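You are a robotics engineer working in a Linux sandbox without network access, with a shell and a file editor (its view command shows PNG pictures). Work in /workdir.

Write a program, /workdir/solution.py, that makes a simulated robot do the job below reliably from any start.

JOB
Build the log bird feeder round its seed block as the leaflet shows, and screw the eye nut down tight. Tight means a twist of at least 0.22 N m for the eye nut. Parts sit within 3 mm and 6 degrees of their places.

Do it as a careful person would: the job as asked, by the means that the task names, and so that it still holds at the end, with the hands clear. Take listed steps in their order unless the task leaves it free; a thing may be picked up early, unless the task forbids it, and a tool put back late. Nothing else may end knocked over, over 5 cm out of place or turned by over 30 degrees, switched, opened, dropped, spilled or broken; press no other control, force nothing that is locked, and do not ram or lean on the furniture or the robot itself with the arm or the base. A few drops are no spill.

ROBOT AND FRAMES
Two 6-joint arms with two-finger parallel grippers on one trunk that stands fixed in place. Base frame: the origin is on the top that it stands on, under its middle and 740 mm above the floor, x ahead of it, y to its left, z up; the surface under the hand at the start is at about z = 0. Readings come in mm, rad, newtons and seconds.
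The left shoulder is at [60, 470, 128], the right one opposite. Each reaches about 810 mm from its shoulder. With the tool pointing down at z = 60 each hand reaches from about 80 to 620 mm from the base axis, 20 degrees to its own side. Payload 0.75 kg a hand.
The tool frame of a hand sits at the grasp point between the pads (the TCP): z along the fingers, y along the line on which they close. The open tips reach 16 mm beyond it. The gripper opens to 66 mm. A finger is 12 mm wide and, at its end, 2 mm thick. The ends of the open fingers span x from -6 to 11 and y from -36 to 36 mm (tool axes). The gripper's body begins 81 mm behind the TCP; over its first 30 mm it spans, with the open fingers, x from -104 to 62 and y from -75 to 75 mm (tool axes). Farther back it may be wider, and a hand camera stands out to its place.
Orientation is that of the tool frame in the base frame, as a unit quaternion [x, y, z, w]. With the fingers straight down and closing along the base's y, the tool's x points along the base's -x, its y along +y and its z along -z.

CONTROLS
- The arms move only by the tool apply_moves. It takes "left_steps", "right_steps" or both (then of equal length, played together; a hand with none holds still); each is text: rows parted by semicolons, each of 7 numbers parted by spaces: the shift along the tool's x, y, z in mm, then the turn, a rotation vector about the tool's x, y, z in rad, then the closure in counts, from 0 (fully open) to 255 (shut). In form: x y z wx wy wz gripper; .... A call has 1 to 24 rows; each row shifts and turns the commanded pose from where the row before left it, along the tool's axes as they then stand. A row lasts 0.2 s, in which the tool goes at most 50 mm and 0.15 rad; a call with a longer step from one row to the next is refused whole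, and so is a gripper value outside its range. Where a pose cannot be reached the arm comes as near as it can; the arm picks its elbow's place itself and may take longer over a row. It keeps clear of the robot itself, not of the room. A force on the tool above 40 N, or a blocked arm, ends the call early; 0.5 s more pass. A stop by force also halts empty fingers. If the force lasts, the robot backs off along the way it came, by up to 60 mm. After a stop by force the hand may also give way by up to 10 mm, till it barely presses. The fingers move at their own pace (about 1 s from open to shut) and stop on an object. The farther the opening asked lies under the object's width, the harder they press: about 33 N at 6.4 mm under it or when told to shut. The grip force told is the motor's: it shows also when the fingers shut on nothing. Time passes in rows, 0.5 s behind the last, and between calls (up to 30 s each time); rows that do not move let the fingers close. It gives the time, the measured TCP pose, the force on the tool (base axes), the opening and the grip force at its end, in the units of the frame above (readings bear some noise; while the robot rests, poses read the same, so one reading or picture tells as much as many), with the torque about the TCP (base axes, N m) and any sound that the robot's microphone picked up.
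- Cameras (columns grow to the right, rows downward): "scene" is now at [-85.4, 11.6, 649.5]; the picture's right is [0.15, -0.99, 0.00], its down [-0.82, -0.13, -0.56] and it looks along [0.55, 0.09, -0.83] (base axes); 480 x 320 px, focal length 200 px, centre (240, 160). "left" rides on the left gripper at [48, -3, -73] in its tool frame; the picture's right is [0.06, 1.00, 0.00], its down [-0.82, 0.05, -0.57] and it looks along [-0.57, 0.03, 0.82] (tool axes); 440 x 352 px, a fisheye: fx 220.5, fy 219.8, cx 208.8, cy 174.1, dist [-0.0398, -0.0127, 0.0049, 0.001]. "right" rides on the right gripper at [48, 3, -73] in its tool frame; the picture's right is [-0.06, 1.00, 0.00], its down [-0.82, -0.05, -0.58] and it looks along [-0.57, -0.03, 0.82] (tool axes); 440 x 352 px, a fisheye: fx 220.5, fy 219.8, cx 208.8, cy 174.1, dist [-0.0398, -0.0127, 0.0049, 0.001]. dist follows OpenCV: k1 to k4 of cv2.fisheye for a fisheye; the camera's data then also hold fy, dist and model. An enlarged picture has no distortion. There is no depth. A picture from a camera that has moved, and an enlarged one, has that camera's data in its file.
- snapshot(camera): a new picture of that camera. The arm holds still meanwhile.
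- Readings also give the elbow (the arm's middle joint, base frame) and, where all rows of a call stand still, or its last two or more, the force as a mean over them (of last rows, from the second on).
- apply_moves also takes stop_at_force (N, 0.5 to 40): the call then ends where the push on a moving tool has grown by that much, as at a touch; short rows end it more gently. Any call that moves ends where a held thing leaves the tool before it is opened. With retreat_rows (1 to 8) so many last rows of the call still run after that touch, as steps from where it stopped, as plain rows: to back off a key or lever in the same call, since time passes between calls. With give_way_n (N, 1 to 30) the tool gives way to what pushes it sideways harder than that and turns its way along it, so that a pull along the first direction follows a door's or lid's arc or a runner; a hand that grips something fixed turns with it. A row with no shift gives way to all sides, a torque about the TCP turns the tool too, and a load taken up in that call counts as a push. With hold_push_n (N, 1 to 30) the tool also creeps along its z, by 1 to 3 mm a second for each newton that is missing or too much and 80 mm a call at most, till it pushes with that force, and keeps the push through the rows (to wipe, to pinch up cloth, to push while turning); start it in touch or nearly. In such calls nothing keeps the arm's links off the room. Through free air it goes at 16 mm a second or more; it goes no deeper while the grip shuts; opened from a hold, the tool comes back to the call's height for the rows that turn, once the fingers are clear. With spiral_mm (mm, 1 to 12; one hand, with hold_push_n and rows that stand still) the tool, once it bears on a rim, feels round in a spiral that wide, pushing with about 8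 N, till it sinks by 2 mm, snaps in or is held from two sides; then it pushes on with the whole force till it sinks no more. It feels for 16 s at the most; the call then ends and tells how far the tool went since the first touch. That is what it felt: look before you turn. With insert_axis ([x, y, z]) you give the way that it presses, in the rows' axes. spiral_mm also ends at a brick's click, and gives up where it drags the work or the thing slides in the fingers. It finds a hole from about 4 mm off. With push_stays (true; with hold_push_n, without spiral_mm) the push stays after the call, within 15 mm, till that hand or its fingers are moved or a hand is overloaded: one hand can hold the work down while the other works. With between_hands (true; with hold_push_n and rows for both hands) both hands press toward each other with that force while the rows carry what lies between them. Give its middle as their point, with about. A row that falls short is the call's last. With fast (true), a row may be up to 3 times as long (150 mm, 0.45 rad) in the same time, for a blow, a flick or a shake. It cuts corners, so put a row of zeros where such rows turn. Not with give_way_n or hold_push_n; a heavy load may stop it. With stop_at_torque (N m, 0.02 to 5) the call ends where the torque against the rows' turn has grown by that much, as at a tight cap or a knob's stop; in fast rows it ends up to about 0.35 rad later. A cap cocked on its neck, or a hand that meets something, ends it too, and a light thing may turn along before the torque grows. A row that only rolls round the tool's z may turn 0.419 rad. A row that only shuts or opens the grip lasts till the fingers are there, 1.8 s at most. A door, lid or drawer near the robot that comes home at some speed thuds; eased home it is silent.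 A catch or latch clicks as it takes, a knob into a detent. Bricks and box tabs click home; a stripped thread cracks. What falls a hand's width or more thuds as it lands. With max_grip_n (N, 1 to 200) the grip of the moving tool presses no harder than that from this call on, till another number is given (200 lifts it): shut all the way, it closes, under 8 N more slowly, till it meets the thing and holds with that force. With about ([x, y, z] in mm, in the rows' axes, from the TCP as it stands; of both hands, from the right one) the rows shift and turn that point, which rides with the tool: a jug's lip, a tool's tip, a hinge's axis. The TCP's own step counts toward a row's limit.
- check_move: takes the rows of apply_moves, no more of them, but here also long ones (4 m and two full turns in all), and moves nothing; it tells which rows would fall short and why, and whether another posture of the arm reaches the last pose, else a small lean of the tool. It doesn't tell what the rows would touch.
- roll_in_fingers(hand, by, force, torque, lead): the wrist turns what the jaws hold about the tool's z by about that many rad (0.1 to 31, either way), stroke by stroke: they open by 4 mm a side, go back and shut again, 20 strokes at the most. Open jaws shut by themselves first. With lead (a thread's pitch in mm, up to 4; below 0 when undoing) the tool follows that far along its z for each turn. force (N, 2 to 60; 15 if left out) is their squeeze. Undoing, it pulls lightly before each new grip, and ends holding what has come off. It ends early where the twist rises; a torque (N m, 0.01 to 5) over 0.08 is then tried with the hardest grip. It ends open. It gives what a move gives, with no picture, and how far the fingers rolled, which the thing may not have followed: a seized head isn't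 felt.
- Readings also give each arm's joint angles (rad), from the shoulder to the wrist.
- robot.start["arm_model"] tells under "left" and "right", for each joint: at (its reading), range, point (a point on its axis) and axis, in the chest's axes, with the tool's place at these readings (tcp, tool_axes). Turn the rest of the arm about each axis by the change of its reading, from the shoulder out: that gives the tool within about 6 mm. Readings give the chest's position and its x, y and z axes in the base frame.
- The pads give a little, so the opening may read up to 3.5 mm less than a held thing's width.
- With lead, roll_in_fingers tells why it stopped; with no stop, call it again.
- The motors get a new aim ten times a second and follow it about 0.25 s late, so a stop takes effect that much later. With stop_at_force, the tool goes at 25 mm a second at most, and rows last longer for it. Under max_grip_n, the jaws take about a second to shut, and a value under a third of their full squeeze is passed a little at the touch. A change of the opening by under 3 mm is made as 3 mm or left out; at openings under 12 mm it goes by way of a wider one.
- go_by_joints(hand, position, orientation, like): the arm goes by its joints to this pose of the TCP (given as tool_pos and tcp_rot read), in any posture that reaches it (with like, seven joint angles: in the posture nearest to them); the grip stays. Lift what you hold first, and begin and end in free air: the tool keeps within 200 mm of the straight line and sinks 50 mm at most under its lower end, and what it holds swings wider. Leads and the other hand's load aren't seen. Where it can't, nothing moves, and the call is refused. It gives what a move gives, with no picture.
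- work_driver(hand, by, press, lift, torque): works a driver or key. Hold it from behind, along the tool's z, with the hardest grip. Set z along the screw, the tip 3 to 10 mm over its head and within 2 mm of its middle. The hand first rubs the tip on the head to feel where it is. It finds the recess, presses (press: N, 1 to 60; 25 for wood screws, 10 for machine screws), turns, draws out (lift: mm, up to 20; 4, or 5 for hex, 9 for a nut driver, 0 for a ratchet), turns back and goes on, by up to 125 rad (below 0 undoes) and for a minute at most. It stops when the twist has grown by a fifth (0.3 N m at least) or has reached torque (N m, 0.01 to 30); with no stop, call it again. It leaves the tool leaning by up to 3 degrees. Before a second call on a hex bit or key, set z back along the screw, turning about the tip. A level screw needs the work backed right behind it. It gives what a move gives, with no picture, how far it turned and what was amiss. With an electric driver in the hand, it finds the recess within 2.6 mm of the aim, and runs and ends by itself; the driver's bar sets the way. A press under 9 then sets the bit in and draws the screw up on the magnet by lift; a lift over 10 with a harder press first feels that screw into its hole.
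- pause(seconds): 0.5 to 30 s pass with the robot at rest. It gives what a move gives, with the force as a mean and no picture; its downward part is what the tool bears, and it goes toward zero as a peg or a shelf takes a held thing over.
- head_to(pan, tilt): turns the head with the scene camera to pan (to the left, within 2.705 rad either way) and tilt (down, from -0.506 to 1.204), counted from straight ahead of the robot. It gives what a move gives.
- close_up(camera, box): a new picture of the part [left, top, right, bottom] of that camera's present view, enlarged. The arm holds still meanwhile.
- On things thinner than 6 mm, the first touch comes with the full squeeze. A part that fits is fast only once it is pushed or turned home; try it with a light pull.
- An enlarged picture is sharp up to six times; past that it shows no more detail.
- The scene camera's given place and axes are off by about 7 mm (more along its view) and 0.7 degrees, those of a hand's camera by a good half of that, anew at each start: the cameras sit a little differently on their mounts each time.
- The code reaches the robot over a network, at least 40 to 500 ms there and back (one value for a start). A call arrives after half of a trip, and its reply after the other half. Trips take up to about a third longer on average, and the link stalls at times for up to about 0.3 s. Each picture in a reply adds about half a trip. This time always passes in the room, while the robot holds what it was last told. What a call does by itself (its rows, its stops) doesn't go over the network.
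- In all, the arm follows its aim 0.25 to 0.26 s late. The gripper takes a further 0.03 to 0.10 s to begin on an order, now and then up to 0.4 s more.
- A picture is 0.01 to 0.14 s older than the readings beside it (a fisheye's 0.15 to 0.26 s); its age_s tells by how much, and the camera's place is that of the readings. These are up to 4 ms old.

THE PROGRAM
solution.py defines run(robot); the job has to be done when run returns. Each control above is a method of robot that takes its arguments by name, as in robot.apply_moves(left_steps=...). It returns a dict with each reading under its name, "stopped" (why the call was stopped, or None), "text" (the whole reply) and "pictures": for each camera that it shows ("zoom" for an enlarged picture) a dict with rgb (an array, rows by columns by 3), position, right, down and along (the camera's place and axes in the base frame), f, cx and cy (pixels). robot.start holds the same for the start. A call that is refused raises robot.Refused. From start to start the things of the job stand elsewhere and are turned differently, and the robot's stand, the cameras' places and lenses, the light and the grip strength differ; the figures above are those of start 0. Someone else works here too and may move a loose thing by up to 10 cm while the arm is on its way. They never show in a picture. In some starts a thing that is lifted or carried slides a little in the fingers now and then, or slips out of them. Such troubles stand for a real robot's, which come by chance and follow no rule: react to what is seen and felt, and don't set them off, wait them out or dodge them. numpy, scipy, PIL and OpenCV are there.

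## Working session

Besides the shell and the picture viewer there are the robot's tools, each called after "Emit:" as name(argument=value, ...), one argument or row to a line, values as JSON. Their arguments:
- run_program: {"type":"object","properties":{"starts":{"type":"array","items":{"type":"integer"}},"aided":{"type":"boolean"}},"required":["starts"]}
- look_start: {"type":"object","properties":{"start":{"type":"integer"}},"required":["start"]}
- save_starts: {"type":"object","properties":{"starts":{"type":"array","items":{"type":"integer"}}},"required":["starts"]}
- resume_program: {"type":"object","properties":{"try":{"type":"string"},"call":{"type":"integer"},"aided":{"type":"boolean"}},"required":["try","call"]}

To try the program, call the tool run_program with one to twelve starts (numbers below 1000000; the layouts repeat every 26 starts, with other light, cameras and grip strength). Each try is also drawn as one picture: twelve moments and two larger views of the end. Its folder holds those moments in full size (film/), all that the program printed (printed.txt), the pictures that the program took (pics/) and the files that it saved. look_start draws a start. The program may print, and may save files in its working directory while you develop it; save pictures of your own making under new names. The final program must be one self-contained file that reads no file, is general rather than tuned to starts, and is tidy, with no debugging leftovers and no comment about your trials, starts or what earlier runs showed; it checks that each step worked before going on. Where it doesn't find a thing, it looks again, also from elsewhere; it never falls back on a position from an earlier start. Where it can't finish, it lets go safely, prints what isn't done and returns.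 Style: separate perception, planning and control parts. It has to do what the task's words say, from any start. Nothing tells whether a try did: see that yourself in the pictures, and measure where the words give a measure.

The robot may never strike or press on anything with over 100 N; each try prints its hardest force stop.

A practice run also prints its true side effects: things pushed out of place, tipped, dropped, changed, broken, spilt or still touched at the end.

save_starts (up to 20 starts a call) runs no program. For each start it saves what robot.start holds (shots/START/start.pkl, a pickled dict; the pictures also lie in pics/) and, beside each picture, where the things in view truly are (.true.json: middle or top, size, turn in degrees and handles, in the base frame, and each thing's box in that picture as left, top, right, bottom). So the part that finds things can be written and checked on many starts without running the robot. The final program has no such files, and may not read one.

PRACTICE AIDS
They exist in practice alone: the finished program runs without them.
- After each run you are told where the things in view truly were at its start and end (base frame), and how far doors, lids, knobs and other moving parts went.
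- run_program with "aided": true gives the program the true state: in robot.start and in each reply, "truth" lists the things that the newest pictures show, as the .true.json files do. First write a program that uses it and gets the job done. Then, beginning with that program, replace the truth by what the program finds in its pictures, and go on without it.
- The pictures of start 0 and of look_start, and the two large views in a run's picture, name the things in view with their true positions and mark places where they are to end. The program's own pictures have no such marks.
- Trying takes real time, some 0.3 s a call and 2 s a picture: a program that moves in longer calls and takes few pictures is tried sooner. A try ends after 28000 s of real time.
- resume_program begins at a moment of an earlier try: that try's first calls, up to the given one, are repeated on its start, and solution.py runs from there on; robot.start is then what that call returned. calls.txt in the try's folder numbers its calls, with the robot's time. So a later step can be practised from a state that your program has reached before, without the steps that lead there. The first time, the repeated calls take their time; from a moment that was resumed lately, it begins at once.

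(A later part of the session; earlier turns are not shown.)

```bash
cd /workdir && cat src/c_vision.py
```

```text
# ======================================================================================
# Perception: pictures, and fitting shapes to them
# ======================================================================================

# Each material's colour as log(red / green), log(blue / green), log(green): mean and spread.
COLOURS = {
    WOOD: ((0.26, -0.42, 5.10), (0.10, 0.13, 0.35)), BOARD: ((0.30, -0.32, 4.75), (0.08, 0.08, 0.35)),
    RED: ((0.75, -0.17, 4.20), (0.16, 0.09, 0.50)), COPPER: ((0.54, -0.40, 4.35), (0.12, 0.12, 0.45)),
    SEED: ((0.17, -0.45, 4.85), (0.08, 0.16, 0.45)), ROOFING: ((-0.32, -0.25, 4.70), (0.07, 0.06, 0.45)),
    STEEL: ((0.00, -0.03, 4.85), (0.08, 0.08, 0.50)), TRAY: ((-0.10, 0.04, 4.95), (0.06, 0.06, 0.50)),
    MAT: ((-0.19, -0.14, 4.85), (0.05, 0.05, 0.40)), PAPER: ((0.02, -0.03, 5.30), (0.06, 0.06, 0.25)),
    BLACK: ((0.05, -0.06, 3.80), (0.08, 0.08, 0.45))}
LOOK_ALIKES = {(WOOD, BOARD): 0.6, (WOOD, SEED): 0.7, (BOARD, COPPER): 0.3, (RED, COPPER): 0.3, (ROOFING, MAT): 0.3,
               (STEEL, PAPER): 0.8, (STEEL, TRAY): 0.3, (STEEL, BLACK): 0.5, (BOARD, SEED): 0.3}


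def colour_tables():
    """For each of 64 ** 3 colours: the chance of each material, and how well each would explain it."""
    red, green, blue = np.log(np.mgrid[:64, :64, :64].reshape(3, -1) * 4 + 8.0).astype(np.float32)
    feature = np.column_stack([red - green, blue - green, green])
    chance = np.full((len(feature), ANY + 1), 0.3, np.float32)
    for material, (mean, spread) in COLOURS.items():
        chance[:, material] = (1 + np.sum(((feature - mean) / spread) ** 2, axis=1) / 6) ** -4.5 / np.prod(spread)
    chance /= chance.sum(axis=1, keepdims=True)
    alike = np.eye(ANY + 1, dtype=np.float32)
    for (a, b), value in LOOK_ALIKES.items():
        alike[a, b] = alike[b, a] = value
    alike[MAT, ROOFING] = 0.85
    alike[[STEEL, BLACK, WOOD], COPPER] = 0.3, 0.3, 0.5
    alike[[TRAY, MAT, BLACK, BOARD, WOOD, ANY], STEEL] = 0.6, 0.4, 0.7, 0.4, 0.3, 0.5
    alike[ANY, :STEEL] = alike[ANY, STEEL + 1:] = 0.3
    alike[:, ANY] = 0.7
    return chance, chance @ alike


CHANCE, LIKENESS = colour_tables()


def information(shift_sigma, turn_sigma, frame=np.eye(4)):
    """The weight of a belief about a pose that is good to so many mm and degrees along a frame's axes."""
    sigma = np.concatenate([np.broadcast_to(shift_sigma, 3), np.broadcast_to(turn_sigma, 3) * DEG])
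    axes = np.kron(np.eye(2), frame[:3, :3])
    return axes / sigma ** 2 @ axes.T


class Body:
    """A rigid thing whose pose is kept relative to a parent body, or to the robot's base."""

    def __init__(self, local, shape=None, parent=None):
        self.local, self.shape, self.parent = local, shape, parent
        self.stamp = None

    @property
    def pose(self):
        return self.local if self.parent is None else self.parent.pose @ self.local

    @pose.setter
    def pose(self, value):
        self.local = value if self.parent is None else inverse(self.parent.pose) @ value

    @property
    def position(self):
        return self.pose[:3, 3]

    def attach(self, parent):
        where = self.pose
        self.parent = parent
        self.pose = where

    def rides_on(self, other):
        return self is other or (self.parent is not None and self.parent.rides_on(other))


class Part(Body):
    """A thing on the table. It is sure while it has been seen well enough to act on."""

    def __init__(self, kind, where):
        super().__init__(where, kind.shape)
        self.kind, self.sure, self.mix_ups = kind, kind in FIXTURES, kind.mix_ups

    @property
    def middle(self):
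        return carry(self.pose, self.kind.centre)


def given_pose(picture):
    axes = axes_from(picture['along'], picture['right'])
    return pose(picture['position'], axes)


class Camera(Body):
    """A camera, with the gains that take out its colour cast."""

    def __init__(self, local, parent=None):
        super().__init__(local, parent=parent)
        self.gains = np.ones(3)

    def balance(self, picture):
        """Set the gains so that the green mat in this picture gets its usual colour."""
        view = View(picture, self)
        pixels = view.project(np.mgrid[250:700:15, -650:650:15, 0:1].reshape(3, -1).T)
        colours = view.sample(view.smooth, pixels[view.shows(pixels)][None])[0] + 6
        greenish = colours[colours[:, 1] > colours[:, ::2].max(axis=1)]
        if len(greenish) > 50:
            red, blue, green = COLOURS[MAT][0]
            self.gains = np.exp([red + green, green, blue + green]) / np.median(greenish, axis=0)


class View(Body):
    """A picture with its lens. As a body it has x to the right, y down and z ahead."""

    def __init__(self, picture, camera):
        super().__init__(np.eye(4), parent=camera)
        self.rgb = picture['rgb'].astype(np.float32)
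        self.size = np.array(self.rgb.shape[1::-1])
        self.focal = np.array([picture['f'], picture.get('fy', picture['f'])])
        self.centre = np.array([picture['cx'], picture['cy']]) - 0.5
        self.distortion = picture.get('dist')
        self.smooth = cv2.GaussianBlur(self.rgb, (0, 0), 0.7)
        self.colour = (np.clip((self.smooth + 6) * camera.gains - 6, 0, 255).astype(np.int32) // 4) @ (4096, 64, 1)

    def _radius(self, angle):
        return angle * np.polyval([*self.distortion[::-1], 1], angle ** 2)

    def project(self, points):
        """Pixels of points given in the base frame."""
        local = carry(inverse(self.pose), points)
        if self.distortion is None:
            return self.centre + self.focal * local[..., :2] / np.maximum(local[..., 2:], 1e-3)
        off = np.maximum(np.linalg.norm(local[..., :2], axis=-1, keepdims=True), 1e-9)
        angle = np.minimum(np.arctan2(off, local[..., 2:]), 1.5)
        return self.centre + self.focal * local[..., :2] / off * self._radius(angle)

    def rays(self, pixels):
        """Unit directions, in the base frame, in which these pixels look."""
        flat = (np.asarray(pixels, float) - self.centre) / self.focal
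        depth = np.ones_like(flat[..., :1])
        if self.distortion is not None:
            radius = np.maximum(np.linalg.norm(flat, axis=-1, keepdims=True), 1e-9)
            table = np.linspace(0, 1.5, 300)
            angle = np.interp(radius, self._radius(table), table)
            flat, depth = flat / radius * np.sin(angle), np.cos(angle)
        return unit(np.concatenate([flat, depth], axis=-1) @ self.pose[:3, :3].T)

    def on_level(self, pixels, height):
        """Where the rays of these pixels meet a level plane."""
        rays = self.rays(pixels)
        return self.position + rays * (height - self.position[2]) / np.minimum(rays[..., 2:], -1e-3)

    def shows(self, pixels, border=3):
        inside = np.all((pixels >= border) & (pixels <= self.size - 1 - border), axis=-1)
        if self.distortion is not None:
            inside &= np.linalg.norm((pixels - self.centre) / self.focal, axis=-1) < 0.97
        return inside

    def sample(self, image, pixels):
        """Values of an image of this view's size at a 2-D array of pixels."""
        return cv2.remap(image, pixels.astype(np.float32), None, cv2.INTER_LINEAR, borderMode=cv2.BORDER_REPLICATE)

    def likeness(self, pixels, materials):
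        """How much the pixels look like these materials, from 0 to 1."""
        at = np.clip(pixels + 0.5, 0, self.size - 1).astype(int)
        return LIKENESS[self.colour[at[..., 1], at[..., 0]], materials]


def first_hit(bodies, eye, rays):
    """The multiple of each ray at which it first meets one of the bodies, and the material."""
    nearest, material = np.full(len(rays), np.inf), np.full(len(rays), ANY)
    for body in bodies:
        into = inverse(body.pose)
        reach, stuff = body.shape.entry(carry(into, eye), rays @ into[:3, :3].T)
        closer = reach < nearest
        nearest[closer], material[closer] = reach[closer], stuff[closer]
    return nearest, material


class Trace:
    """The edges of some bodies that a view should show, and what it shows across them."""

    STEP = 0.5
    SIDE = 2.0

    def __init__(self, view, bodies, blockers, thin=1):
        self.view, self.bodies = view, bodies
        eye = view.position
        owner, local, points, tangents, lengths, rims, materials, outward = ([] for _ in range(8))
        for k, body in enumerate(bodies):
            where, shape = body.pose, body.shape
            index, rim = shape.outline(carry(inverse(where), eye))
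            owner.append(np.full(len(index), k))
            local.append(shape.points[index])
            points.append(carry(where, shape.points[index]))
            tangents.append(shape.tangents[index] @ where[:3, :3].T)
            outward.append((shape.normals[0][index] + shape.normals[1][index]) @ where[:3, :3].T)
            lengths.append(shape.lengths[index])
            materials.append(shape.materials[index])
            rims.append(rim)
        owner, local, points, tangents, lengths, rims, materials, outward = (
            np.concatenate(a) for a in (owner, local, points, tangents, lengths, rims, materials, outward))
        pixels = view.project(points)
        along = (view.project(points + 0.1 * tangents) - pixels) * 10
        across = unit(along[:, ::-1] * (1, -1))
        across *= np.where(np.sum(across * (view.project(points + 0.1 * outward) - pixels), axis=1) < 0, -1, 1)[:, None]
        span = np.linalg.norm(along, axis=1) * lengths
        keep = np.flatnonzero(view.shows(pixels) & (span > 0.2))[::thin]
        rays = points[keep] + 0.15 * outward[keep] - eye
        keep = keep[first_hit(blockers, eye, rays)[0] > 1 - 0.8 / np.linalg.norm(rays, axis=1)]
        self.owner, self.local, self.rim, self.materials = owner[keep], local[keep], rims[keep], materials[keep]
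        self.pixels, self.across, self.span = pixels[keep], across[keep], np.minimum(span[keep], 8.0) * thin
        sides = view.rays(self.pixels + self.SIDE * np.array([-1, 1])[:, None, None] * self.across).reshape(-1, 3)
        self.inside, self.outside = first_hit(blockers, eye, sides)[1].reshape(2, -1)
        self.inside = np.where(self.rim, self.materials, self.inside)

    def colour_fit(self, pixels, side):
        """How well the colours on both sides suit edges at these pixels (... x samples x 2)."""
        inner = self.view.likeness(pixels - side * self.across, self.inside)
        beyond = pixels + side * self.across
        outer = self.view.likeness(beyond, self.outside)
        other = 1 - self.view.likeness(beyond, self.inside)
        return inner * np.where(self.inside == self.outside, outer, np.maximum(outer, 0.8 * other) * (0.6 + 0.4 * other))

    def score(self, moves, side=2.0):
        """How well the colours suit the outline after each of these motions of the bodies."""
        use = (self.inside != self.outside) * self.span
        moved = np.einsum('mij,nj->mni', moves[:, :3, :3], self.points()) + moves[:, None, :3, 3]
        pixels = self.view.project(moved)
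        return np.where(self.view.shows(pixels), self.colour_fit(pixels, side), 0.3) @ use / max(use.sum(), 1)

    def scan(self, reach):
        """Read the picture across each sample, so many pixels to both sides."""
        self.offsets = np.arange(-reach - 1, reach + 1.01, self.STEP)
        line = self.pixels + self.offsets[:, None, None] * self.across
        self.suits = 0.1 + 0.9 * np.minimum(self.colour_fit(line, self.SIDE).T / 0.4, 1)
        self.strength = self._edge_strength(line.transpose(1, 0, 2))
        return self

    def _edge_strength(self, line):
        """How sharply the colour changes at each offset across each edge sample."""
        along = (self.across[:, ::-1] * (1, -1) * np.maximum(self.span, 2.5)[:, None])[:, None]
        colour = np.mean([self.view.sample(self.view.smooth, line + t * along) for t in (-0.4, -0.13, 0.13, 0.4)], axis=0)
        change = np.gradient(colour, self.STEP, axis=1)
        grey = change.mean(axis=2, keepdims=True)
        level = np.sqrt(colour.mean(axis=(1, 2)) + 10)[:, None]
        return np.sqrt(grey[..., 0] ** 2 + 2 * np.sum((change - grey) ** 2, axis=2)) / level

    def points(self):
        points = np.empty_like(self.local)
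        for k, body in enumerate(self.bodies):
            points[self.owner == k] = carry(body.pose, self.local[self.owner == k])
        return points

    def match(self, points, slack):
        """For each sample, how far off the best nearby edge of the picture is, and its weight."""
        now = np.sum((self.view.project(points) - self.pixels) * self.across, axis=1)
        left, mid, right = self.strength[:, :-2], self.strength[:, 1:-1], self.strength[:, 2:]
        peak = (mid > left) & (mid >= right)
        place = self.offsets[1:-1] + self.STEP * np.where(peak, (right - left) / (2 * (2 * mid - left - right) + 1e-9), 0)
        error = place - now[:, None]
        merit = (peak * self.suits[:, 1:-1] * mid ** 2 / (mid ** 2 + 0.3 ** 2) * np.minimum(mid, 3) ** 0.3
                 * np.exp(-0.5 * (error / slack) ** 2))
        best = np.arange(len(points)), merit.argmax(axis=1)
        return error[best], np.minimum(merit[best], 1)

    def gradients(self, points):
        """How far each sample moves across its edge, in pixels per mm along the base axes."""
        pixels = self.view.project(points)
        return np.column_stack([np.sum((self.view.project(points + 0.01 * axis) - pixels) * self.across, axis=1)
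                                for axis in np.eye(3)]) * 100


class Fit:
    """Moves the free bodies (things, hands, cameras) until the shapes lie on the pictures' edges.

    sights: rows of a view, the bodies to trace in it and those that may hide them;
    free maps each free body to the information of the belief that it is where it now is.
    """

    EDGE_NOISE = 2.0

    def __init__(self, sights, free):
        self.sights, self.free = sights, free
        self.belief = {body: body.local for body in free}
        self.traces, self.covariance = [], None

    def run(self, slacks):
        for slack in slacks:
            traces = [Trace(view, bodies, list(dict.fromkeys([*bodies, *blockers]))) for view, bodies, blockers in self.sights]
            self.traces = [trace.scan(2.5 * slack) for trace in traces if len(trace.local)]
            for tighter in (1.0, 1.0, 0.8, 0.6):
                self._step(slack * tighter)
        return self

    def _step(self, slack):
        size = 6 * len(self.free)
        normal, gradient = np.zeros((size, size)), np.zeros(size)
        for k, (body, weight) in enumerate(self.free.items()):
            part = slice(6 * k, 6 * k + 6)
            believed = self.belief[body] if body.parent is None else body.parent.pose @ self.belief[body]
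            normal[part, part] += weight
            gradient[part] += weight @ offset(believed, body.pose)
        for trace in self.traces:
            points = trace.points()
            error, merit = trace.match(points, slack)
            slope = trace.gradients(points)
            jacobian = np.zeros((len(points), size))
            for k, body in enumerate(self.free):
                sign = np.array([b.rides_on(body) for b in trace.bodies], float)[trace.owner] - trace.view.rides_on(body)
                jacobian[:, 6 * k:6 * k + 6] = sign[:, None] * np.hstack([slope, np.cross(points - body.position, slope)])
            weight = merit * trace.span / 4 / (self.EDGE_NOISE * max(1, slack / 2)) ** 2
            normal += jacobian.T @ (jacobian * weight[:, None])
            gradient += jacobian.T @ (weight * error)
        self.covariance = np.linalg.inv(normal)
        steps = (self.covariance @ gradient).reshape(-1, 6)
        for body, step in zip(self.free, steps):
            body.pose = nudge(body.pose, step)

    def support(self, *bodies, creases=False):
        """The share of these bodies' outline that lies on edges, and its visible length in pixels."""
        good = total = 0.0
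        for trace in self.traces:
            mine = np.array([body in bodies for body in trace.bodies])[trace.owner] & (trace.rim | creases)
            merit = trace.match(trace.points(), 1.2)[1]
            good += np.sum((merit * trace.span)[mine])
            total += np.sum(trace.span[mine])
        return good / max(total, 1), total

    def covariance_of(self, body):
        k = 6 * list(self.free).index(body)
        return self.covariance[k:k + 6, k:k + 6]

    def undo(self, bodies):
        for body in bodies:
            body.local = self.belief[body]


def swing_into_place(views, mover, pivot, bodies, blockers, degrees):
    """Turn the mover, which carries the cameras, about a pivot until the colours suit the bodies best."""
    look = views[0].pose[:3, :3]
    for step, side in ((degrees / 5, 3.0), (degrees / 15, 2.0)):
        turns = np.array(list(itertools.product(range(-5, 6), range(-5, 6), (-3, 0, 3)))) * step * DEG @ look.T
        moves = np.array([shift(*pivot) @ pose(axes=rotation(t)) @ shift(*-pivot) for t in turns])
        traces = [Trace(view, bodies, blockers, thin=3) for view in views]
        score = sum(trace.score(moves, side) * trace.span.sum() for trace in traces)
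        mover.pose = inverse(moves[np.argmax(score)]) @ mover.pose


def best_slide(view, bodies, blockers, frame, reach, degrees):
    """Where the colours suit some bodies best, as the first one slides and turns in a frame's x-y plane.

    Returns that pose of the first body, and by how much it suits better than the present one.
    """
    mover, start = bodies[0], bodies[0].pose
    steps = np.linspace(-reach, reach, 2 * min(int(reach / 3), 16) + 1)
    moves = np.array([shift(*frame[:3, :2] @ step) for step in itertools.product(steps, steps)])
    angles = np.linspace(-degrees, degrees, 2 * int(degrees / 6) + 1)
    turned = [frame @ turn(Z, angle) @ inverse(frame) @ start for angle in angles]
    scores = []
    for where in turned:
        mover.pose = where
        scores.append(Trace(view, bodies, blockers, thin=3).score(moves, 4.0))
    mover.pose = start
    k, m = np.unravel_index(np.argmax(scores), np.shape(scores))
    return moves[m] @ turned[k], scores[k][m] - scores[len(angles) // 2][len(moves) // 2]


def best_fit(sights, part, starts, belief):
    """Fit a part from each of these poses, and leave it where most of its edges are found; a tie goes to the first."""
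    options = []
    for start in starts:
        part.pose = start
        fit = Fit([(view, [part], blockers) for view, _, blockers in sights], {part: belief}).run((4.0, 2.0, 1.2))
        share, length = fit.support(part, creases=True)
        options.append(((share - 0.25 + 0.02 * (not options)) * length, part.pose, fit.support(part)))
    _, part.pose, support = max(options, key=lambda option: option[0])
    return support
```

```bash
cd /workdir && cat lg.sh; cat exp/dbg.py; for s in 87 91 101 86; do echo "== $s"; grep -c . runs/042_start$s/printed.txt; grep Trouble runs/042_start$s/printed.txt | sort | uniq -c | sort -rn | head -8; done
```

```text
#!/bin/bash
# lg.sh RUN [from-regex] : compact log
sed -n "/${2:-.}/,\$p" runs/$1/log.txt | sed -E 's/ +/ /g; s/\[ /[/g; s/ \]/]/g; s/-0\. /0 /g; s/-0\.\]/0]/g; s/\. / /g; s/\.\]/]/g; s/ slide 0\.0[0-5]//g; s/share //'
import pickle,time,traceback,io,zlib,base64,sys,builtins
np.set_printoptions(precision=1,suppress=True,linewidth=250)
DBG=dict(n=0,calls=0,t=0,t0=time.time(),truth={},job=None,floor=None)
def log(*a):
    with open('log.txt','a') as f: builtins.print(*a,file=f)
def print(*a):
    builtins.print('c%d'%DBG['calls'],*a);log('PRINT c%d'%DBG['calls'],*a)
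    if sys.exc_info()[0] and not isinstance(sys.exc_info()[1],Trouble): log(traceback.format_exc())
def P6(p): return np.r_[p[:3,3],Rotation.from_matrix(p[:3,:3]).as_euler('ZYX',degrees=True)]
def D6(a,b): return offset(a,b)*[1,1,1,57.3,57.3,57.3]
def overlay(view,bodies,blockers=(),S=2):
    im=cv2.resize(view.rgb[:,:,::-1].clip(0,255).astype(np.uint8),None,fx=S,fy=S,interpolation=cv2.INTER_CUBIC)
    tr=Trace(view,list(bodies),[*bodies,*[b for b in blockers if b not in bodies]])
    if len(tr.local):
        tr.scan(3);e,m=tr.match(tr.points(),1.2)
        for p,a,s,mm in zip(tr.pixels,tr.across,tr.span,m):
            t=a[::-1]*(1,-1)*s*0.25
            cv2.line(im,tuple((((p-t+.5)*S-.5)*16).astype(int)),tuple((((p+t+.5)*S-.5)*16).astype(int)),(255,255,0) if mm>0.4 else (255,0,255),1,cv2.LINE_AA,4)
    return im
TNAME={'floor':'feeder floor','log':'notched log','gable':'gable','seed block':'seed block','roof':'feeder roof','collar':'copper collar','eye nut':'eye nut'}
def true_of(part):
    """my error against the truth, both relative to the floor"""
    w=DBG['job'].world;f=DBG['floor']
    if f is None or part.kind.name not in TNAME: return ''
    yaw=heading(w.floor.pose[:3,0]);ty=yaw+wrapped(f['yaw']-yaw,90)
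    into=w.floor.pose@inverse(shift(*f['centre'][:2])@turn(Z,ty))
    T=[(np.linalg.norm(carry(into,t['centre'])-part.middle),k,t) for k,t in enumerate(DBG['truth']) if t['name']==TNAME[part.kind.name]]
    if not T: return 'T none'
    t=min(T)[2];my=heading(part.pose[:3,0])+(90 if part.kind is ROOF else 0)
    return 'Terr %s yaw %.0f tilt %.0f/%s'%(part.middle-carry(into,t['centre']),wrapped(my-yaw-t['yaw']+ty,180),tilt_of(part.pose[:3,2]),t.get('tilt'))
def wrap(cls,name,before=None,after=None):
    old=getattr(cls,name)
    def new(self,*a,**k):
        if before: before(self,*a,**k)
        r=old(self,*a,**k)
        if after: after(r,self,*a,**k)
        return r
    setattr(cls,name,new)
_look=Eyes.look
def look(self,arm,target=None,**k):
    DBG['n']+=1;n=DBG['n'];_run=Fit.run;last=[]
    open('look_%03d.bin'%n,'wb').write(freeze(DBG['job'],(arm,target,k)))
    def run(f,s):
        _run(f,s)
        if not last:
            seen=list(dict.fromkeys(p for _,B,_ in f.sights for p in B));f.txt='share %.2f/%d'%f.support(*seen)
            f.txt+=''.join(' %.2f/%d'%f.support(p) for p in (target,arm.held) if p in seen)
            f.views=[(v,B,bl) for v,B,bl in f.sights if B]
        last.append(f);return f
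    Fit.run=run;before=arm.drift.hand(arm.joints);held=arm.held and arm.held.local;fl=self.world.floor.pose;tp=target and target.pose;DBG['rec']=''
    try: return _look(self,arm,target,**k)
    finally:
        Fit.run=_run;f=last[0] if last else None
        for i,(v,B,bl) in enumerate(f.views if f else ()):
            cv2.imwrite(f'L{n:03d}_{i}.jpg',overlay(v,B+(arm.tips if v.parent is arm.camera else []),bl,1.5),[cv2.IMWRITE_JPEG_QUALITY,85])
        log(f"  L{n} c{DBG['calls']} {arm.side[0]}",f and f.txt,'hand',D6(arm.hand.pose,before),*(['held',D6(arm.held.local,held)] if held is not None else []),
            *(['tgt',D6(target.pose,tp)] if target else []),'fl',D6(self.world.floor.pose,fl)[[0,1,5]],true_of(target or arm.held) if target or arm.held else '',DBG['rec'])
Eyes.look=look
_slide=best_slide
def best_slide(view,bodies,*a):
    r=_slide(view,bodies,*a);DBG['rec']=DBG.get('rec','')+' slide %.2f'%r[1]+(str(D6(r[0],bodies[0].pose)) if r[1]>0.05 else '');return r
_bestfit=best_fit
def best_fit(s,part,starts,b):
    p=part.pose;r=_bestfit(s,part,starts,b);DBG['rec']+=' BEST %s %.2f'%(D6(part.pose,p),r[0]);return r
_call=Rig.call
def call(self,c,**k):
    r=_call(self,c,**k);DBG['calls']+=1;DBG['t']=r.get('t',DBG['t']);DBG['last']=r
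    if r.get('pictures') and 'truth' in r and (c=='snapshot' or not DBG['truth']): DBG['truth']=r['truth']
    for t in r.get('truth',()) if c in('snapshot','close_up') else ():
        if t['name']=='feeder floor': DBG['floor']=t
    with open('replies.pkl','ab') as f: pickle.dump((DBG['calls'],c,k,{a:b for a,b in r.items() if a!='pictures' and (a!='truth' or c in('snapshot','close_up'))}),f)
    if r['stopped'] or any(w in r['text'].lower() for w in ('sound','short','thud','click','crack')): log('  !!',DBG['calls'],c,r['stopped'],'|',' / '.join(l for l in r['text'].split('\n') if not l.startswith(('left','right','t:','chest','head p','stopped','truth')))[:300])
    return r
Rig.call=call
wrap(Arm,'squeeze',after=lambda r,s,f:log('  grip',s.side,s.opening,DBG['last'][s.side+'_finger_force']))
def show(w):
    log(' | '.join(p.kind.name[-4:]+'?'*(not p.sure)+str(P6(p.pose).round(0).astype(int).tolist()).replace(', ',',') for p in w.parts if p.parent is None))
_pano=Eyes._panorama
def pano(self): DBG['pano']=_pano(self);return DBG['pano']
Eyes._panorama=pano
def surveyed(r,s):
    show(s.world);v=DBG['pano'];cv2.imwrite('S%04d.jpg'%DBG['calls'],overlay(v,[p for p in s.world.parts],s.blockers(v),1),[cv2.IMWRITE_JPEG_QUALITY,85])
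def presurvey(s): log('survey c',DBG['calls']);open('survey_%04d.bin'%DBG['calls'],'wb').write(freeze(DBG['job'],None))
wrap(Eyes,'first_survey',after=surveyed);wrap(Eyes,'survey',presurvey,surveyed)
def preexplore(s,arm,kind,place): log('explore',kind.name,place,arm.side,P6(arm.hand.pose));open('explore_%04d.bin'%DBG['calls'],'wb').write(freeze(DBG['job'],(arm,kind,place)))
wrap(Eyes,'explore',preexplore,lambda r,s,arm,kind,place:log('  ->',[(P6(p.pose),p.sure) for p in s.world.loose(kind) if np.linalg.norm(p.middle-place)<100 or kind.count==1]))
wrap(Eyes,'judge',after=lambda r,s,arm,p:log('    judged',p.kind.name,p.sure,'%.2f'%r[0],D6(r[1],p.local),true_seat(p)))
def true_seat(p): return 'SEAT '+true_of(p)
wrap(Hands,'take',lambda s,g:log('take',g.part.kind.name,'cost %.1f'%g.cost,g.arm.side,P6(g.part.pose),P6(g.part.pose@g.tool),'w',g.width))
wrap(Hands,'hand_over',lambda s,a,p,g:log('hand-over',P6(p),'cost %.1f'%g.cost,'w',g.width))
wrap(Hands,'put_down',lambda s,a,p:log('put down',P6(p)))
wrap(Hands,'perch',lambda s,c:log('perch',P6(c.pose)))
wrap(Hands,'watch',after=lambda r,s,*a:log('watch',r and P6(r.camera.pose)))
wrap(Hands,'sight_rod',after=lambda r,s,*a:log('  sighted',[(p.kind.name,P6(p.local)) for p in s.world.feeder() if p.kind in (ROOF,COLLAR)]))
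_dip=Arm.dip
def dip(s,d):
    p=s.hand.position;_dip(s,d);log('    dip %.1f moved'%d,s.hand.position-p)
Arm.dip=dip
wrap(Job,'make_room',lambda s,p:log('make room',p.kind.name))
wrap(Hands,'misfit',after=lambda r,s,*a:log('    misfit',sys._getframe(2).f_code.co_name,np.round(r,1).tolist()))
wrap(Job,'check',lambda s,p:log('check',p.kind.name))
TW=[]
wrap(TwistGauge,'twist',after=lambda r,*a:TW.append(round(float(r),2)))
def stroked(r,s,nut): log('stroke',TW,'z %.1f'%nut.local[2,3],'floor',P6(s.world.floor.pose)[[0,1,3]],[(t['centre'],t['yaw']) for t in DBG['truth'] if t['name'] in('eye nut','feeder floor')]);TW.clear()
wrap(Hands,'stroke',after=stroked)
def _names():
    d={}
    for k,v in list(globals().items()):
        if isinstance(v,(type,Kind,Shape)) and getattr(v,'__module__',__name__)==__name__: d[k]=v
        if isinstance(v,Kind): d[k+'.shape']=v.shape
    for s in (-1,1): d[f'TIPS{s}']=TIPS[s];d[f'ROOTS{s}']=ROOTS[s]
    return d
def freeze(J,extra):
    ids={id(v):k for k,v in _names().items()};ids[id(J.rig.robot)]='robot'
    for b in [*J.world.parts,*J.rig.bodies(),J.world.room]:
        if b and b.stamp is not None: ids[id(b.stamp)]='none'
    for a in ('rgb','smooth','colour'):
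        if getattr(J.eyes.wide,a,None) is not None: ids[id(getattr(J.eyes.wide,a))]='none'
    class P(pickle.Pickler):
        def persistent_id(s,o): return ids.get(id(o))
    f=io.BytesIO();P(f).dump((J,extra,{k:DBG[k] for k in ('n','calls','t','floor')}));return zlib.compress(f.getvalue(),1)
def restore(robot,blob=None):
    names=_names();names['robot']=robot;names['none']=None
    class U(pickle.Unpickler):
        def persistent_load(s,k): return names[k]
    J,extra,d=U(io.BytesIO(zlib.decompress(blob or base64.b64decode(CHECKPOINT)))).load();DBG.update(d);DBG['job']=J
    if not hasattr(J.world,'room'): J.world.room=surroundings(J.world.table)
    return J,extra
def checkpoint(J):
    if J.world.floor: open('cp_%d.bin'%DBG['calls'],'wb').write(freeze(J,None))
    log('CP',DBG['calls'],'stage',J.stage(),'try',J.tries[J.stage()],'t',round(DBG['t']),'real',round(time.time()-DBG['t0']))
    if DBG.get('stop') and DBG['stop'](J): raise SystemExit
wrap(Job,'advance',checkpoint)
def run(robot):
    if 'CHECKPOINT' in globals(): job=restore(robot)[0];job.tries[job.stage()]-=1
    else: job=Job(robot)
    DBG['job']=job
    try: job.work()
    except SystemExit: pass
    except Exception: log(traceback.format_exc());builtins.print(traceback.format_exc()[-600:])
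    try: job.finish()
    except Exception: log(traceback.format_exc());builtins.print(traceback.format_exc()[-600:])
    print('t',round(DBG['t']),'real',round(time.time()-DBG['t0']))
== 87
15
      1 c921 Trouble: no eye nut is to be found
      1 c822 Trouble: no eye nut is to be found
      1 c732 Trouble: the right arm has fallen short
      1 c675 Trouble: no eye nut is to be found
      1 c592 Trouble: need at least one array to concatenate
      1 c283 Trouble: a part has slipped from the right hand
      1 c1585 Trouble: no eye nut is to be found
      1 c1485 Trouble: no eye nut is to be found
== 91
18
     14 c1023 Trouble: no free path for the left arm
      1 c775 Trouble: no eye nut is to be found
      1 c1022 Trouble: the left arm has fallen short
== 101
71
      1 c993 Trouble: the eye nut is not where it was
      1 c972 Trouble: the eye nut is not where it was
      1 c952 Trouble: the eye nut is not where it was
      1 c931 Trouble: the eye nut is not where it was
      1 c910 Trouble: the eye nut is not where it was
      1 c890 Trouble: the eye nut is not where it was
      1 c872 Trouble: the eye nut is not where it was
      1 c817 Trouble: the eye nut is not where it was
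== 86
18
      4 c765 Trouble: there is no place to lay the eye nut down
      1 c759 Trouble: there is no place to lay the eye nut down
      1 c753 Trouble: there is no place to lay the eye nut down
      1 c747 Trouble: there is no place to lay the eye nut down
      1 c741 Trouble: there is no place to lay the eye nut down
      1 c735 Trouble: there is no place to lay the eye nut down
      1 c729 Trouble: there is no place to lay the eye nut down
      1 c723 Trouble: there is no place to lay the eye nut down
```

```bash
cd /workdir && cat off.py mock.py mockall.sh; cat /tmp/ed.py
```

```text
"""offline loader with the debug layer: from off import *"""
import glob,os,json,sys
_src=''.join(open(f).read() for f in sorted(glob.glob('/workdir/src/*.py')))+'\n'+open('/workdir/exp/dbg.py').read()
open('/tmp/all_src.py','w').write(_src)
os.makedirs('/tmp/off',exist_ok=True);os.chdir('/tmp/off')
exec(compile(_src,'/tmp/all_src.py','exec'))
import builtins
print=builtins.print
def log(*a):
    if not QUIET: builtins.print(*a)
QUIET=os.environ.get("QUIET")
class NoRobot:
    class Refused(Exception): pass
def thaw(run,name,robot=None):
    return restore(robot or NoRobot(),open(f'/workdir/runs/{run}/{name}.bin','rb').read())
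def grid(ims,cols,out='/workdir/m.png'):
    h=max(i.shape[0] for i in ims);w=max(i.shape[1] for i in ims)
    M=np.zeros((h*((len(ims)+cols-1)//cols),w*cols,3),np.uint8)
    for k,i in enumerate(ims): M[k//cols*h:k//cols*h+i.shape[0],k%cols*w:k%cols*w+i.shape[1]]=i
    cv2.imwrite(out,M)
def load_pic(path):
    d=json.load(open(path.replace('.png','.json')))
    d={k:(np.array(v) if isinstance(v,list) else v) for k,v in d.items()}
    d['rgb']=cv2.imread(path)[:,:,::-1].copy()
    return d
def replies(run):
    f=open(f'/workdir/runs/{run}/replies.pkl','rb');out={}
    while True:
        try: n,c,k,r=pickle.load(f)
        except EOFError: return out
        out[n]=(c,k,r)
class Replay(NoRobot):
    """serves the recorded replies after call n"""
    def __init__(s,run,n=0):
        s.run,s.n,s.R=run,n,replies(run)
        pics=sorted((int(os.path.basename(p).split('_')[0]),p) for p in glob.glob(f'/workdir/runs/{run}/pics/*.png'))
        calls=[n for n,(c,k,r) in s.R.items() if c in('snapshot','close_up')]
        s.P=dict(zip(calls,[p for n,p in pics if n]))
    def __getattr__(s,name):
        if name.startswith('_'): raise AttributeError(name)
        def f(**k):
            s.n+=1;c,kk,r=s.R[s.n];assert c==name,(s.n,c,name)
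            r=dict(r);r['pictures']={p.split('_')[-1][:-4]:load_pic(p) for p in [s.P.get(s.n)] if p}
            return r
        return f
def replay(run,name):
    rb=Replay(run);J,extra=thaw(run,name,rb);rb.n=DBG['calls'];return J,extra
"""dry run of planning+control on true layouts with a perfect arm and no vision: mock.py LAYOUTS"""
import dev,traceback
from dev import *
from layouts import layout
class Robot:
    class Refused(Exception): pass
    def __init__(s,n):
        s.start=pickle.load(open(f'/workdir/shots/{n}/start.pkl','rb'))
        s.link={h:Linkage(s.start['arm_model'][h],s.start['chest position']) for h in('left','right')}
        s.q={h:np.array(s.start[h+'_joint angles'])[Linkage.REAL] for h in s.link};s.op={h:66. for h in s.link}
        s.aim={h:s.link[h].tool(s.q[h]) for h in s.link};s.rows=0;s.calls=0
    def reply(s):
        r={'stopped':None};s.calls+=1
        for h in s.link:
            q=np.zeros(7);q[Linkage.REAL]=s.q[h];r[h+'_joint angles']=q;r[h+'_opening']=s.op[h];r[h+'_torque']=[0,0,0.4+(s.strokes>3)]
        return r
    strokes=0
    def go_by_joints(s,hand,position,orientation,like):
        s.aim[hand]=pose(position,Rotation.from_quat(orientation).as_matrix());s.q[hand]=s.link[hand].postures(s.aim[hand])[0];return s.reply()
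    def apply_moves(s,max_grip_n=None,**k):
        (key,rows),=k.items();h=key.split('_')[0]
        for row in rows.split(';'):
            v=np.array(row.split(),float);s.aim[h]=s.aim[h]@pose(v[:3],rotation(v[3:6]));s.rows+=1
        s.q[h]=s.link[h].postures(s.aim[h])[0]
        s.op[h]=66*(1-v[6]/255) if v[6]<255 else s.width[h]-1.5
        return s.reply()
dev.Play.commands=lambda s,start,p:p
dev.Play.learn=lambda *a:None
dev.Play.sag=np.zeros(6)
def look(s,arm,target=None,**k):
    arm.drift.covariance*=0.01;return 1.0
Eyes.look=look;Eyes.survey=lambda s:setattr(s.world,'stale',False)
_close=Hands.close_on
def close_on(s,grip,*a,**k): s.rig.robot.width[grip.arm.side]=grip.width;return _close(s,grip,*a,**k)
Hands.close_on=close_on
def explore(s,arm,kind,place):
    for p in s.world.loose(kind):
        if np.linalg.norm(p.middle-place)<30: p.sure=True
Eyes.explore=explore
_dip=Arm.dip
Arm.dip=lambda s,d:_dip(s,d if d>-7.9 or d<-8.1 else 0)
NOTE=[]
def note(cls,name,f):
    old=getattr(cls,name)
    def new(s,*a,**k):
        r=old(s,*a,**k);NOTE.append(f(r,s,*a));return r
    setattr(cls,name,new)
note(Hands,'hand_over',lambda r,s,a,p,g:'H'+g.arm.held.kind.name[:3])
note(Hands,'put_down',lambda *a:'PUT')
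note(Hands,'watch',lambda r,s,*a:'watch(%s)'%(r and '%s slant %.0f az %.0f d %.0f'%(r.side[0],np.degrees(np.arccos(unit(r.camera.position-carry(s.world.floor.pose,130*Z))[2])),heading(r.camera.position-s.world.floor.position),np.linalg.norm(r.camera.position-carry(s.world.floor.pose,130*Z)))))
note(Hands,'view',lambda r,s,place,d,part=None:'v%s%.1f'%(part and part.kind.name[:1],np.linalg.norm(r.camera.position-place)/d) if r else 'NOVIEW')
_stroke=Hands.stroke
def stroke(s,nut): s.rig.robot.strokes+=1;_stroke(s,nut);return s.rig.robot.strokes>4
Hands.stroke=stroke
def make(n):
    rb=Robot(n);rb.width={};J=Job(rb);w=J.world;w.parts=layout(n)
    w.table=Body(np.eye(4),Backdrop([Solid(block((100,-596,-2),(695,628,0)),MAT)],step=40.));w.room=surroundings(w.table)
    tray=w.of(PARTS_TRAY)[0]
    if w.lacks(COLLAR): w.parts.append(Part(COLLAR,tray.pose@shift(88,-60,TRAY_TOP)))
    if w.lacks(NUT): w.parts.append(Part(NUT,tray.pose@shift(88,20,TRAY_TOP)@turn(Z,n*50)@NUT.rests[1]))
    for p in w.of(LOG,GABLE,ROOF): p.sure=p.pose[2,2]>0.9 and p.position[2]>RAIL_TOP+5
    for arm in J.rig.arms: arm.renew_aim(J.hands.rest_pose(arm))
    return J
if __name__=='__main__':
  for n in map(int,sys.argv[1:]):
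    t=time.time();J=make(n);NOTE.clear();dev.print=lambda x:NOTE.append('OK' if 'is built' in x else 'FAIL' if 'Not done' in x else '['+x[9:32]+'@%d]'%J.stage())
    try: J.work();J.finish()
    except Exception: traceback.print_exc()
    G=[(k,len(list(g))) for k,g in itertools.groupby(x for x in NOTE if not x.startswith(('v','watch(l','watch(r')))]
    print(n,' '.join(k+('*%d'%c)*(c>1) for k,c in G)[:150],'| cpu %.0f'%(time.time()-t),flush=True)
export OMP_NUM_THREADS=1 OPENBLAS_NUM_THREADS=1; cd /workdir
(timeout 570 python3 mock.py $(seq 0 2 25) > /tmp/mA.txt 2>&1 & timeout 570 python3 mock.py $(seq 1 2 25) > /tmp/mB.txt 2>&1; wait); cat /tmp/mA.txt /tmp/mB.txt | sort -n
def sub(f,a,b,n=1):
    p='/workdir/src/'+f if not f.startswith('/') else f;s=open(p).read();assert s.count(a)>=1,(f,a);assert n!=1 or s.count(a)==1,(f,a,s.count(a));open(p,'w').write(s.replace(a,b))
def cut(f,a,b,new):
    p='/workdir/src/'+f if not f.startswith('/') else f;s=open(p).read();i=s.index(a);j=s.index(b,i);open(p,'w').write(s[:i]+new+s[j:])
```

```bash
cd /workdir && ./lg.sh 042_start91 'CP 9[0-9][0-9]' | cut -c1-220 | head -40; ls runs/042_start91/cp_*.bin | tail -5; echo; ./lg.sh 042_start86 'take eye' | cut -c1-200 | head -90
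```

```text
runs/042_start91/cp_465.bin
runs/042_start91/cp_485.bin
runs/042_start91/cp_546.bin
runs/042_start91/cp_685.bin
runs/042_start91/cp_775.bin

take eye nut cost 10.6 left [582.6 397.2 22.2 42.4 -0.4 100.9] [588.8 390.3 33.8 132.4 -6.9 179.6] w 18.0
 L117 c601 l 0.56/1552 0.43/1100 hand [-0.9 0.3 0.5 0 0 0] tgt [-0.5 -0.4 0.7 0.7 -0.9 -1] fl [0 0 0] T none
PRINT c601 Trouble: the eye nut is not where it was
CP 601 stage 1 try 2 t 980 real 1783
survey c 602
rack[513,-260,0,180,0,0] | loor[494,41,0,90,0,0] | flet[329,63,0,2,0,0] | tray[518,302,0,-2,0,0] | nut?[582,397,23,41,-1,101]
explore eye nut [596 381.1 18.9] left [572.4 386.2 84 160 13.6 -179.7]
 L118 c611 l 0.86/400 hand [-0.7 0 -0.4 0.1 0 -0.1] fl [0 0.2 0] 
 -> []
survey c 613
rack[513,-260,0,180,0,0] | loor[494,41,0,90,0,0] | flet[329,63,0,2,0,0] | tray[518,302,0,-2,0,0] | nut?[583,398,21,45,4,99]
explore eye nut [597.7 382.4 18] left [585.8 400.7 81 120.3 14.1 -178.7]
 L119 c622 l 0.84/494 hand [0.2 0.2 0.6 -0.1 0 0.1] fl [0 0 0] 
 -> []
explore eye nut [596 381.1 20] left [539.9 431.7 120.4 -40.6 -45.3 -178.9]
 L120 c627 l 0.81/1154 hand [-1.1 0 -0.7 0 0 -0.1] fl [-0.3 0.5 0.1] 
 L121 c630 l 0.67/2355 0.51/1021 hand [-0.5 -0.2 0.3 0 -0.1 0] tgt [-0.4 0.6 1.9 4.1 0.1 -3.3] fl [-0.2 0.2 0] T none slide 0.10[4.7 -1.6 0 0 0 -6] BEST [-0.1 0.1 0.4 0 0.1 0] 0.51
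 -> [(array([582.1, 396.9, 23.2, 42.2, -0.5, 101]), np.True_)]
take eye nut cost 10.1 left [582.1 396.9 23.2 42.2 -0.5 101] [588 390.3 31.8 132.2 -7 179.5] w 18.0
 L122 c635 l 0.60/1569 0.48/1113 hand [-1.1 0.2 0.1 0 0 0] tgt [-0.2 0 0.5 -0.2 0.4 0.1] fl [0 0 0] T none
 grip left 17.1 18.8
 L123 c643 l 0.53/4263 0.57/411 hand [1.1 -0.8 2.7 -0.1 -0.3 0.2] held [0.9 -0.5 0 -0.4 2.2 1] fl [0.8 -1 -0.2] T none slide 0.22[-2.4 5.2 10.4 11 4.8 0.2] BEST [-0.2 0 0 0.6 0 0] 0.55
 L124 c646 l 0.65/1343 0.37/99 0.45/440 hand [-0.1 0.1 0.1 0 0 0] held [0.9 -0.8 -1.4 0.1 0.6 -1] tgt [1.7 -0.9 0 0 0 0.6] fl [1.7 -0.9 0.6] Terr [0 0 -0.1] yaw 0 tilt 0/0 slide 0.25[9.6 -22.2 26 -16.
 L125 c648 l 0.63/1365 0.45/99 0.45/451 hand [0 0 0 0 0 0] held [0.5 0 -0.8 -0.1 0.4 -0.4] tgt [0.1 -0.7 0 0 0 0.2] fl [0.1 -0.7 0.2] Terr [0 0 -0.1] yaw 0 tilt 0/0 slide 0.25[9.7 -22.4 25.7 -16.6 -7 
 sighted [('roof', array([-2 , -1 , 190.4, -90.3, -0.5, -0.6])), ('collar', array([0.4, 0 , 190.4, 90.4, -0.1, 0.3]))]
 L126 c652 l 0.53/3841 0.53/863 hand [-0.2 -0.6 0.7 0 -0.1 -0.1] held [0.6 -0.1 -1 1.7 0.3 0.3] fl [-1.3 1.4 -0.8] T none slide 0.17[5.9 -14 17.9 -11 -4.8 -0.2] BEST [0.1 -0.1 0.1 -0.1 0.1 -0.5] 0.55
 misfit align [[1.2, -0.5, 3.5]]
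 L127 c659 l 0.56/3855 0.54/864 hand [-0.3 0.3 -0.6 0 0 -0.2] held [-0.1 0.1 0 2 -0.1 -0.6] fl [-1.6 0.4 0] T none slide 0.14[-5.4 11.9 -1.9 5.5 2.5 0] BEST [0.1 -0.2 0.2 -0.1 0 -0.5] 0.55
 misfit align [[0.8, -0.1, 2.7]]
 L128 c665 l 0.55/3869 0.54/880 hand [-0.9 -0.2 0 0 0.1 -0.1] held [0.3 0 -0.5 0.9 0.1 0.4] fl [0.2 -0.3 -0.1] T none slide 0.13[-5.2 10.4 1.2 10.8 5.3 0.1] BEST [-0.1 -0.1 0 0.1 -0.2 0.2] 0.55
 misfit align [[-1.5, 0.7, 2.5]]
 L129 c670 l 0.57/3839 0.53/871 hand [-0.8 -0.3 0.1 0 0 -0.1] held [-0.1 0 0.2 0.1 -0.1 -0.7] fl [-0.9 0.1 -0.1] T none slide 0.09[7.1 -13.5 17.8 -10.7 -5.5 0.1] BEST [0 -0.2 0.2 -0.2 0.1 0.1] 0.55
 misfit align [[-0.2, -0.9, 3.2]]
 L130 c679 l 0.57/3868 0.53/887 hand [-0.6 -0.2 0.5 0.1 0.1 0] held [-0.1 0 0.1 -0.2 0 0.2] fl [-0.4 0 0] T none slide 0.14[-7.9 15.4 -2.4 10.7 5.5 0.1] BEST [0.3 -0.4 0.4 -0.2 0 0.1] 0.55
 misfit align [[-0.1, -0.6, 4.0]]
 misfit enter [[0.1, 0.4, 2.7]]
 dip 7.7 moved [0.4 -0.5 -3.1]
 L131 c689 l 0.56/3743 0.51/826 hand [0.2 0 -0.3 0 -0.1 -0.1] held [0.4 0 -0.8 -0.3 1.2 -0.3] fl [-1.6 0.1 -0.1] T none slide 0.13[0.3 -0.7 3.5 -5.3 -2.7 0] BEST [0.1 0.1 0 0.2 -0.1 0.3] 0.51
 misfit enter [[1.6, 0.5, -1.1]]
 dip -8.0 moved [-1.4 0.6 4.9]
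 L132 c694 l 0.54/4607 0.54/421 hand [0.1 0.6 -0.9 0.2 0 0.1] held [-0.1 -0.2 0.3 0 -0.9 0.6] fl [2.9 0.2 -0.1] T none slide 0.18[-1.9 3.4 11.2 10.7 5.4 0.1] BEST [0.1 -0.2 0.1 -0.2 -0.2 0] 0.57
 L133 c697 l 0.63/1349 0.55/106 0.46/484 hand [0 -0.1 -0.7 0 0 0] held [-2.4 -0.4 -24.6 0 48.2 0.2] tgt [-1.9 3.3 0 0 0 -2] fl [-1.9 3.3 -2] Terr [0 0 -0.1] yaw 0 tilt 0/0 slide 0.21[-10.8 21.8 -1.8 4
 L134 c699 l 0.74/1118 0.80/105 0.62/251 hand [0 0 -0.4 0 0 0] held [0.1 -0.1 -0.2 -0.1 0.1 0] tgt [-1.2 -0.7 0 0 0 0.8] fl [-1.2 -0.7 0.8] Terr [0 0 -0.1] yaw 0 tilt 0/0 slide 0.07[4.9 -10 7.4 0 0 0]
 sighted [('roof', array([-2.3, -1.2, 188.6, -90.6, -0.6, -1.2])), ('collar', array([-0.9, -1.3, 188.2, 90.4, -0.3, 0.2]))]
 L135 c703 l 0.16/1575 0.36/105 hand [0 0 0 0 0 0] held [0 0 0 0 0 0] fl [0 0 0] T none 
PRINT c703 Trouble: the left camera does not show things where they should be
CP 703 stage 1 try 3 t 1107 real 2058
survey c 705
rack[513,-260,0,180,0,0] | loor[522,-1,0,89,0,0] | flet[329,63,0,2,0,0] | tray[518,302,0,-2,0,0]
PRINT c711 Trouble: there is no place to lay the eye nut down
CP 711 stage 1 try 4 t 1118 real 2100
survey c 711
rack[513,-260,0,180,0,0] | loor[522,-1,0,89,0,0] | flet[329,63,0,2,0,0] | tray[518,302,0,-2,0,0]
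PRINT c717 Trouble: there is no place to lay the eye nut down
CP 717 stage 1 try 5 t 1118 real 2113
survey c 717
rack[513,-260,0,180,0,0] | loor[522,-1,0,89,0,0] | flet[329,63,0,2,0,0] | tray[518,302,0,-2,0,0]
PRINT c723 Trouble: there is no place to lay the eye nut down
CP 723 stage 1 try 6 t 1118 real 2119
survey c 723
rack[513,-260,0,180,0,0] | loor[522,-1,0,89,0,0] | flet[329,63,0,2,0,0] | tray[518,302,0,-2,0,0]
PRINT c729 Trouble: there is no place to lay the eye nut down
CP 729 stage 1 try 7 t 1118 real 2125
survey c 729
rack[513,-260,0,180,0,0] | loor[522,-2,0,89,0,0] | flet[329,63,0,2,0,0] | tray[518,302,0,-2,0,0]
PRINT c735 Trouble: there is no place to lay the eye nut down
CP 735 stage 1 try 8 t 1118 real 2130
survey c 735
rack[513,-260,0,180,0,0] | loor[522,-2,0,89,0,0] | flet[329,63,0,2,0,0] | tray[518,302,0,-2,0,0]
PRINT c741 Trouble: there is no place to lay the eye nut down
CP 741 stage 1 try 9 t 1118 real 2135
survey c 741
rack[513,-260,0,180,0,0] | loor[522,-2,0,89,0,0] | flet[329,63,0,2,0,0] | tray[518,302,0,-2,0,0]
PRINT c747 Trouble: there is no place to lay the eye nut down
CP 747 stage 1 try 10 t 1118 real 2141
survey c 747
rack[513,-260,0,180,0,0] | loor[522,-2,0,89,0,0] | flet[329,63,0,2,0,0] | tray[518,302,0,-2,0,0]
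PRINT c753 Trouble: there is no place to lay the eye nut down
CP 753 stage 1 try 11 t 1118 real 2146
survey c 753
rack[513,-260,0,180,0,0] | loor[522,-2,0,89,0,0] | flet[329,63,0,2,0,0] | tray[518,302,0,-2,0,0]
PRINT c759 Trouble: there is no place to lay the eye nut down
CP 759 stage 1 try 12 t 1118 real 2152
survey c 759
rack[513,-260,0,180,0,0] | loor[522,-2,0,89,0,0] | flet[329,63,0,2,0,0] | tray[518,302,0,-2,0,0]
PRINT c765 Trouble: there is no place to lay the eye nut down
PRINT c765 Trouble: there is no place to lay the eye nut down
PRINT c765 Trouble: there is no place to lay the eye nut down
PRINT c765 Trouble: there is no place to lay the eye nut down
PRINT c765 Not done Still to be put in place: 1 x eye nut; then the eye nut has to be tightened.
```

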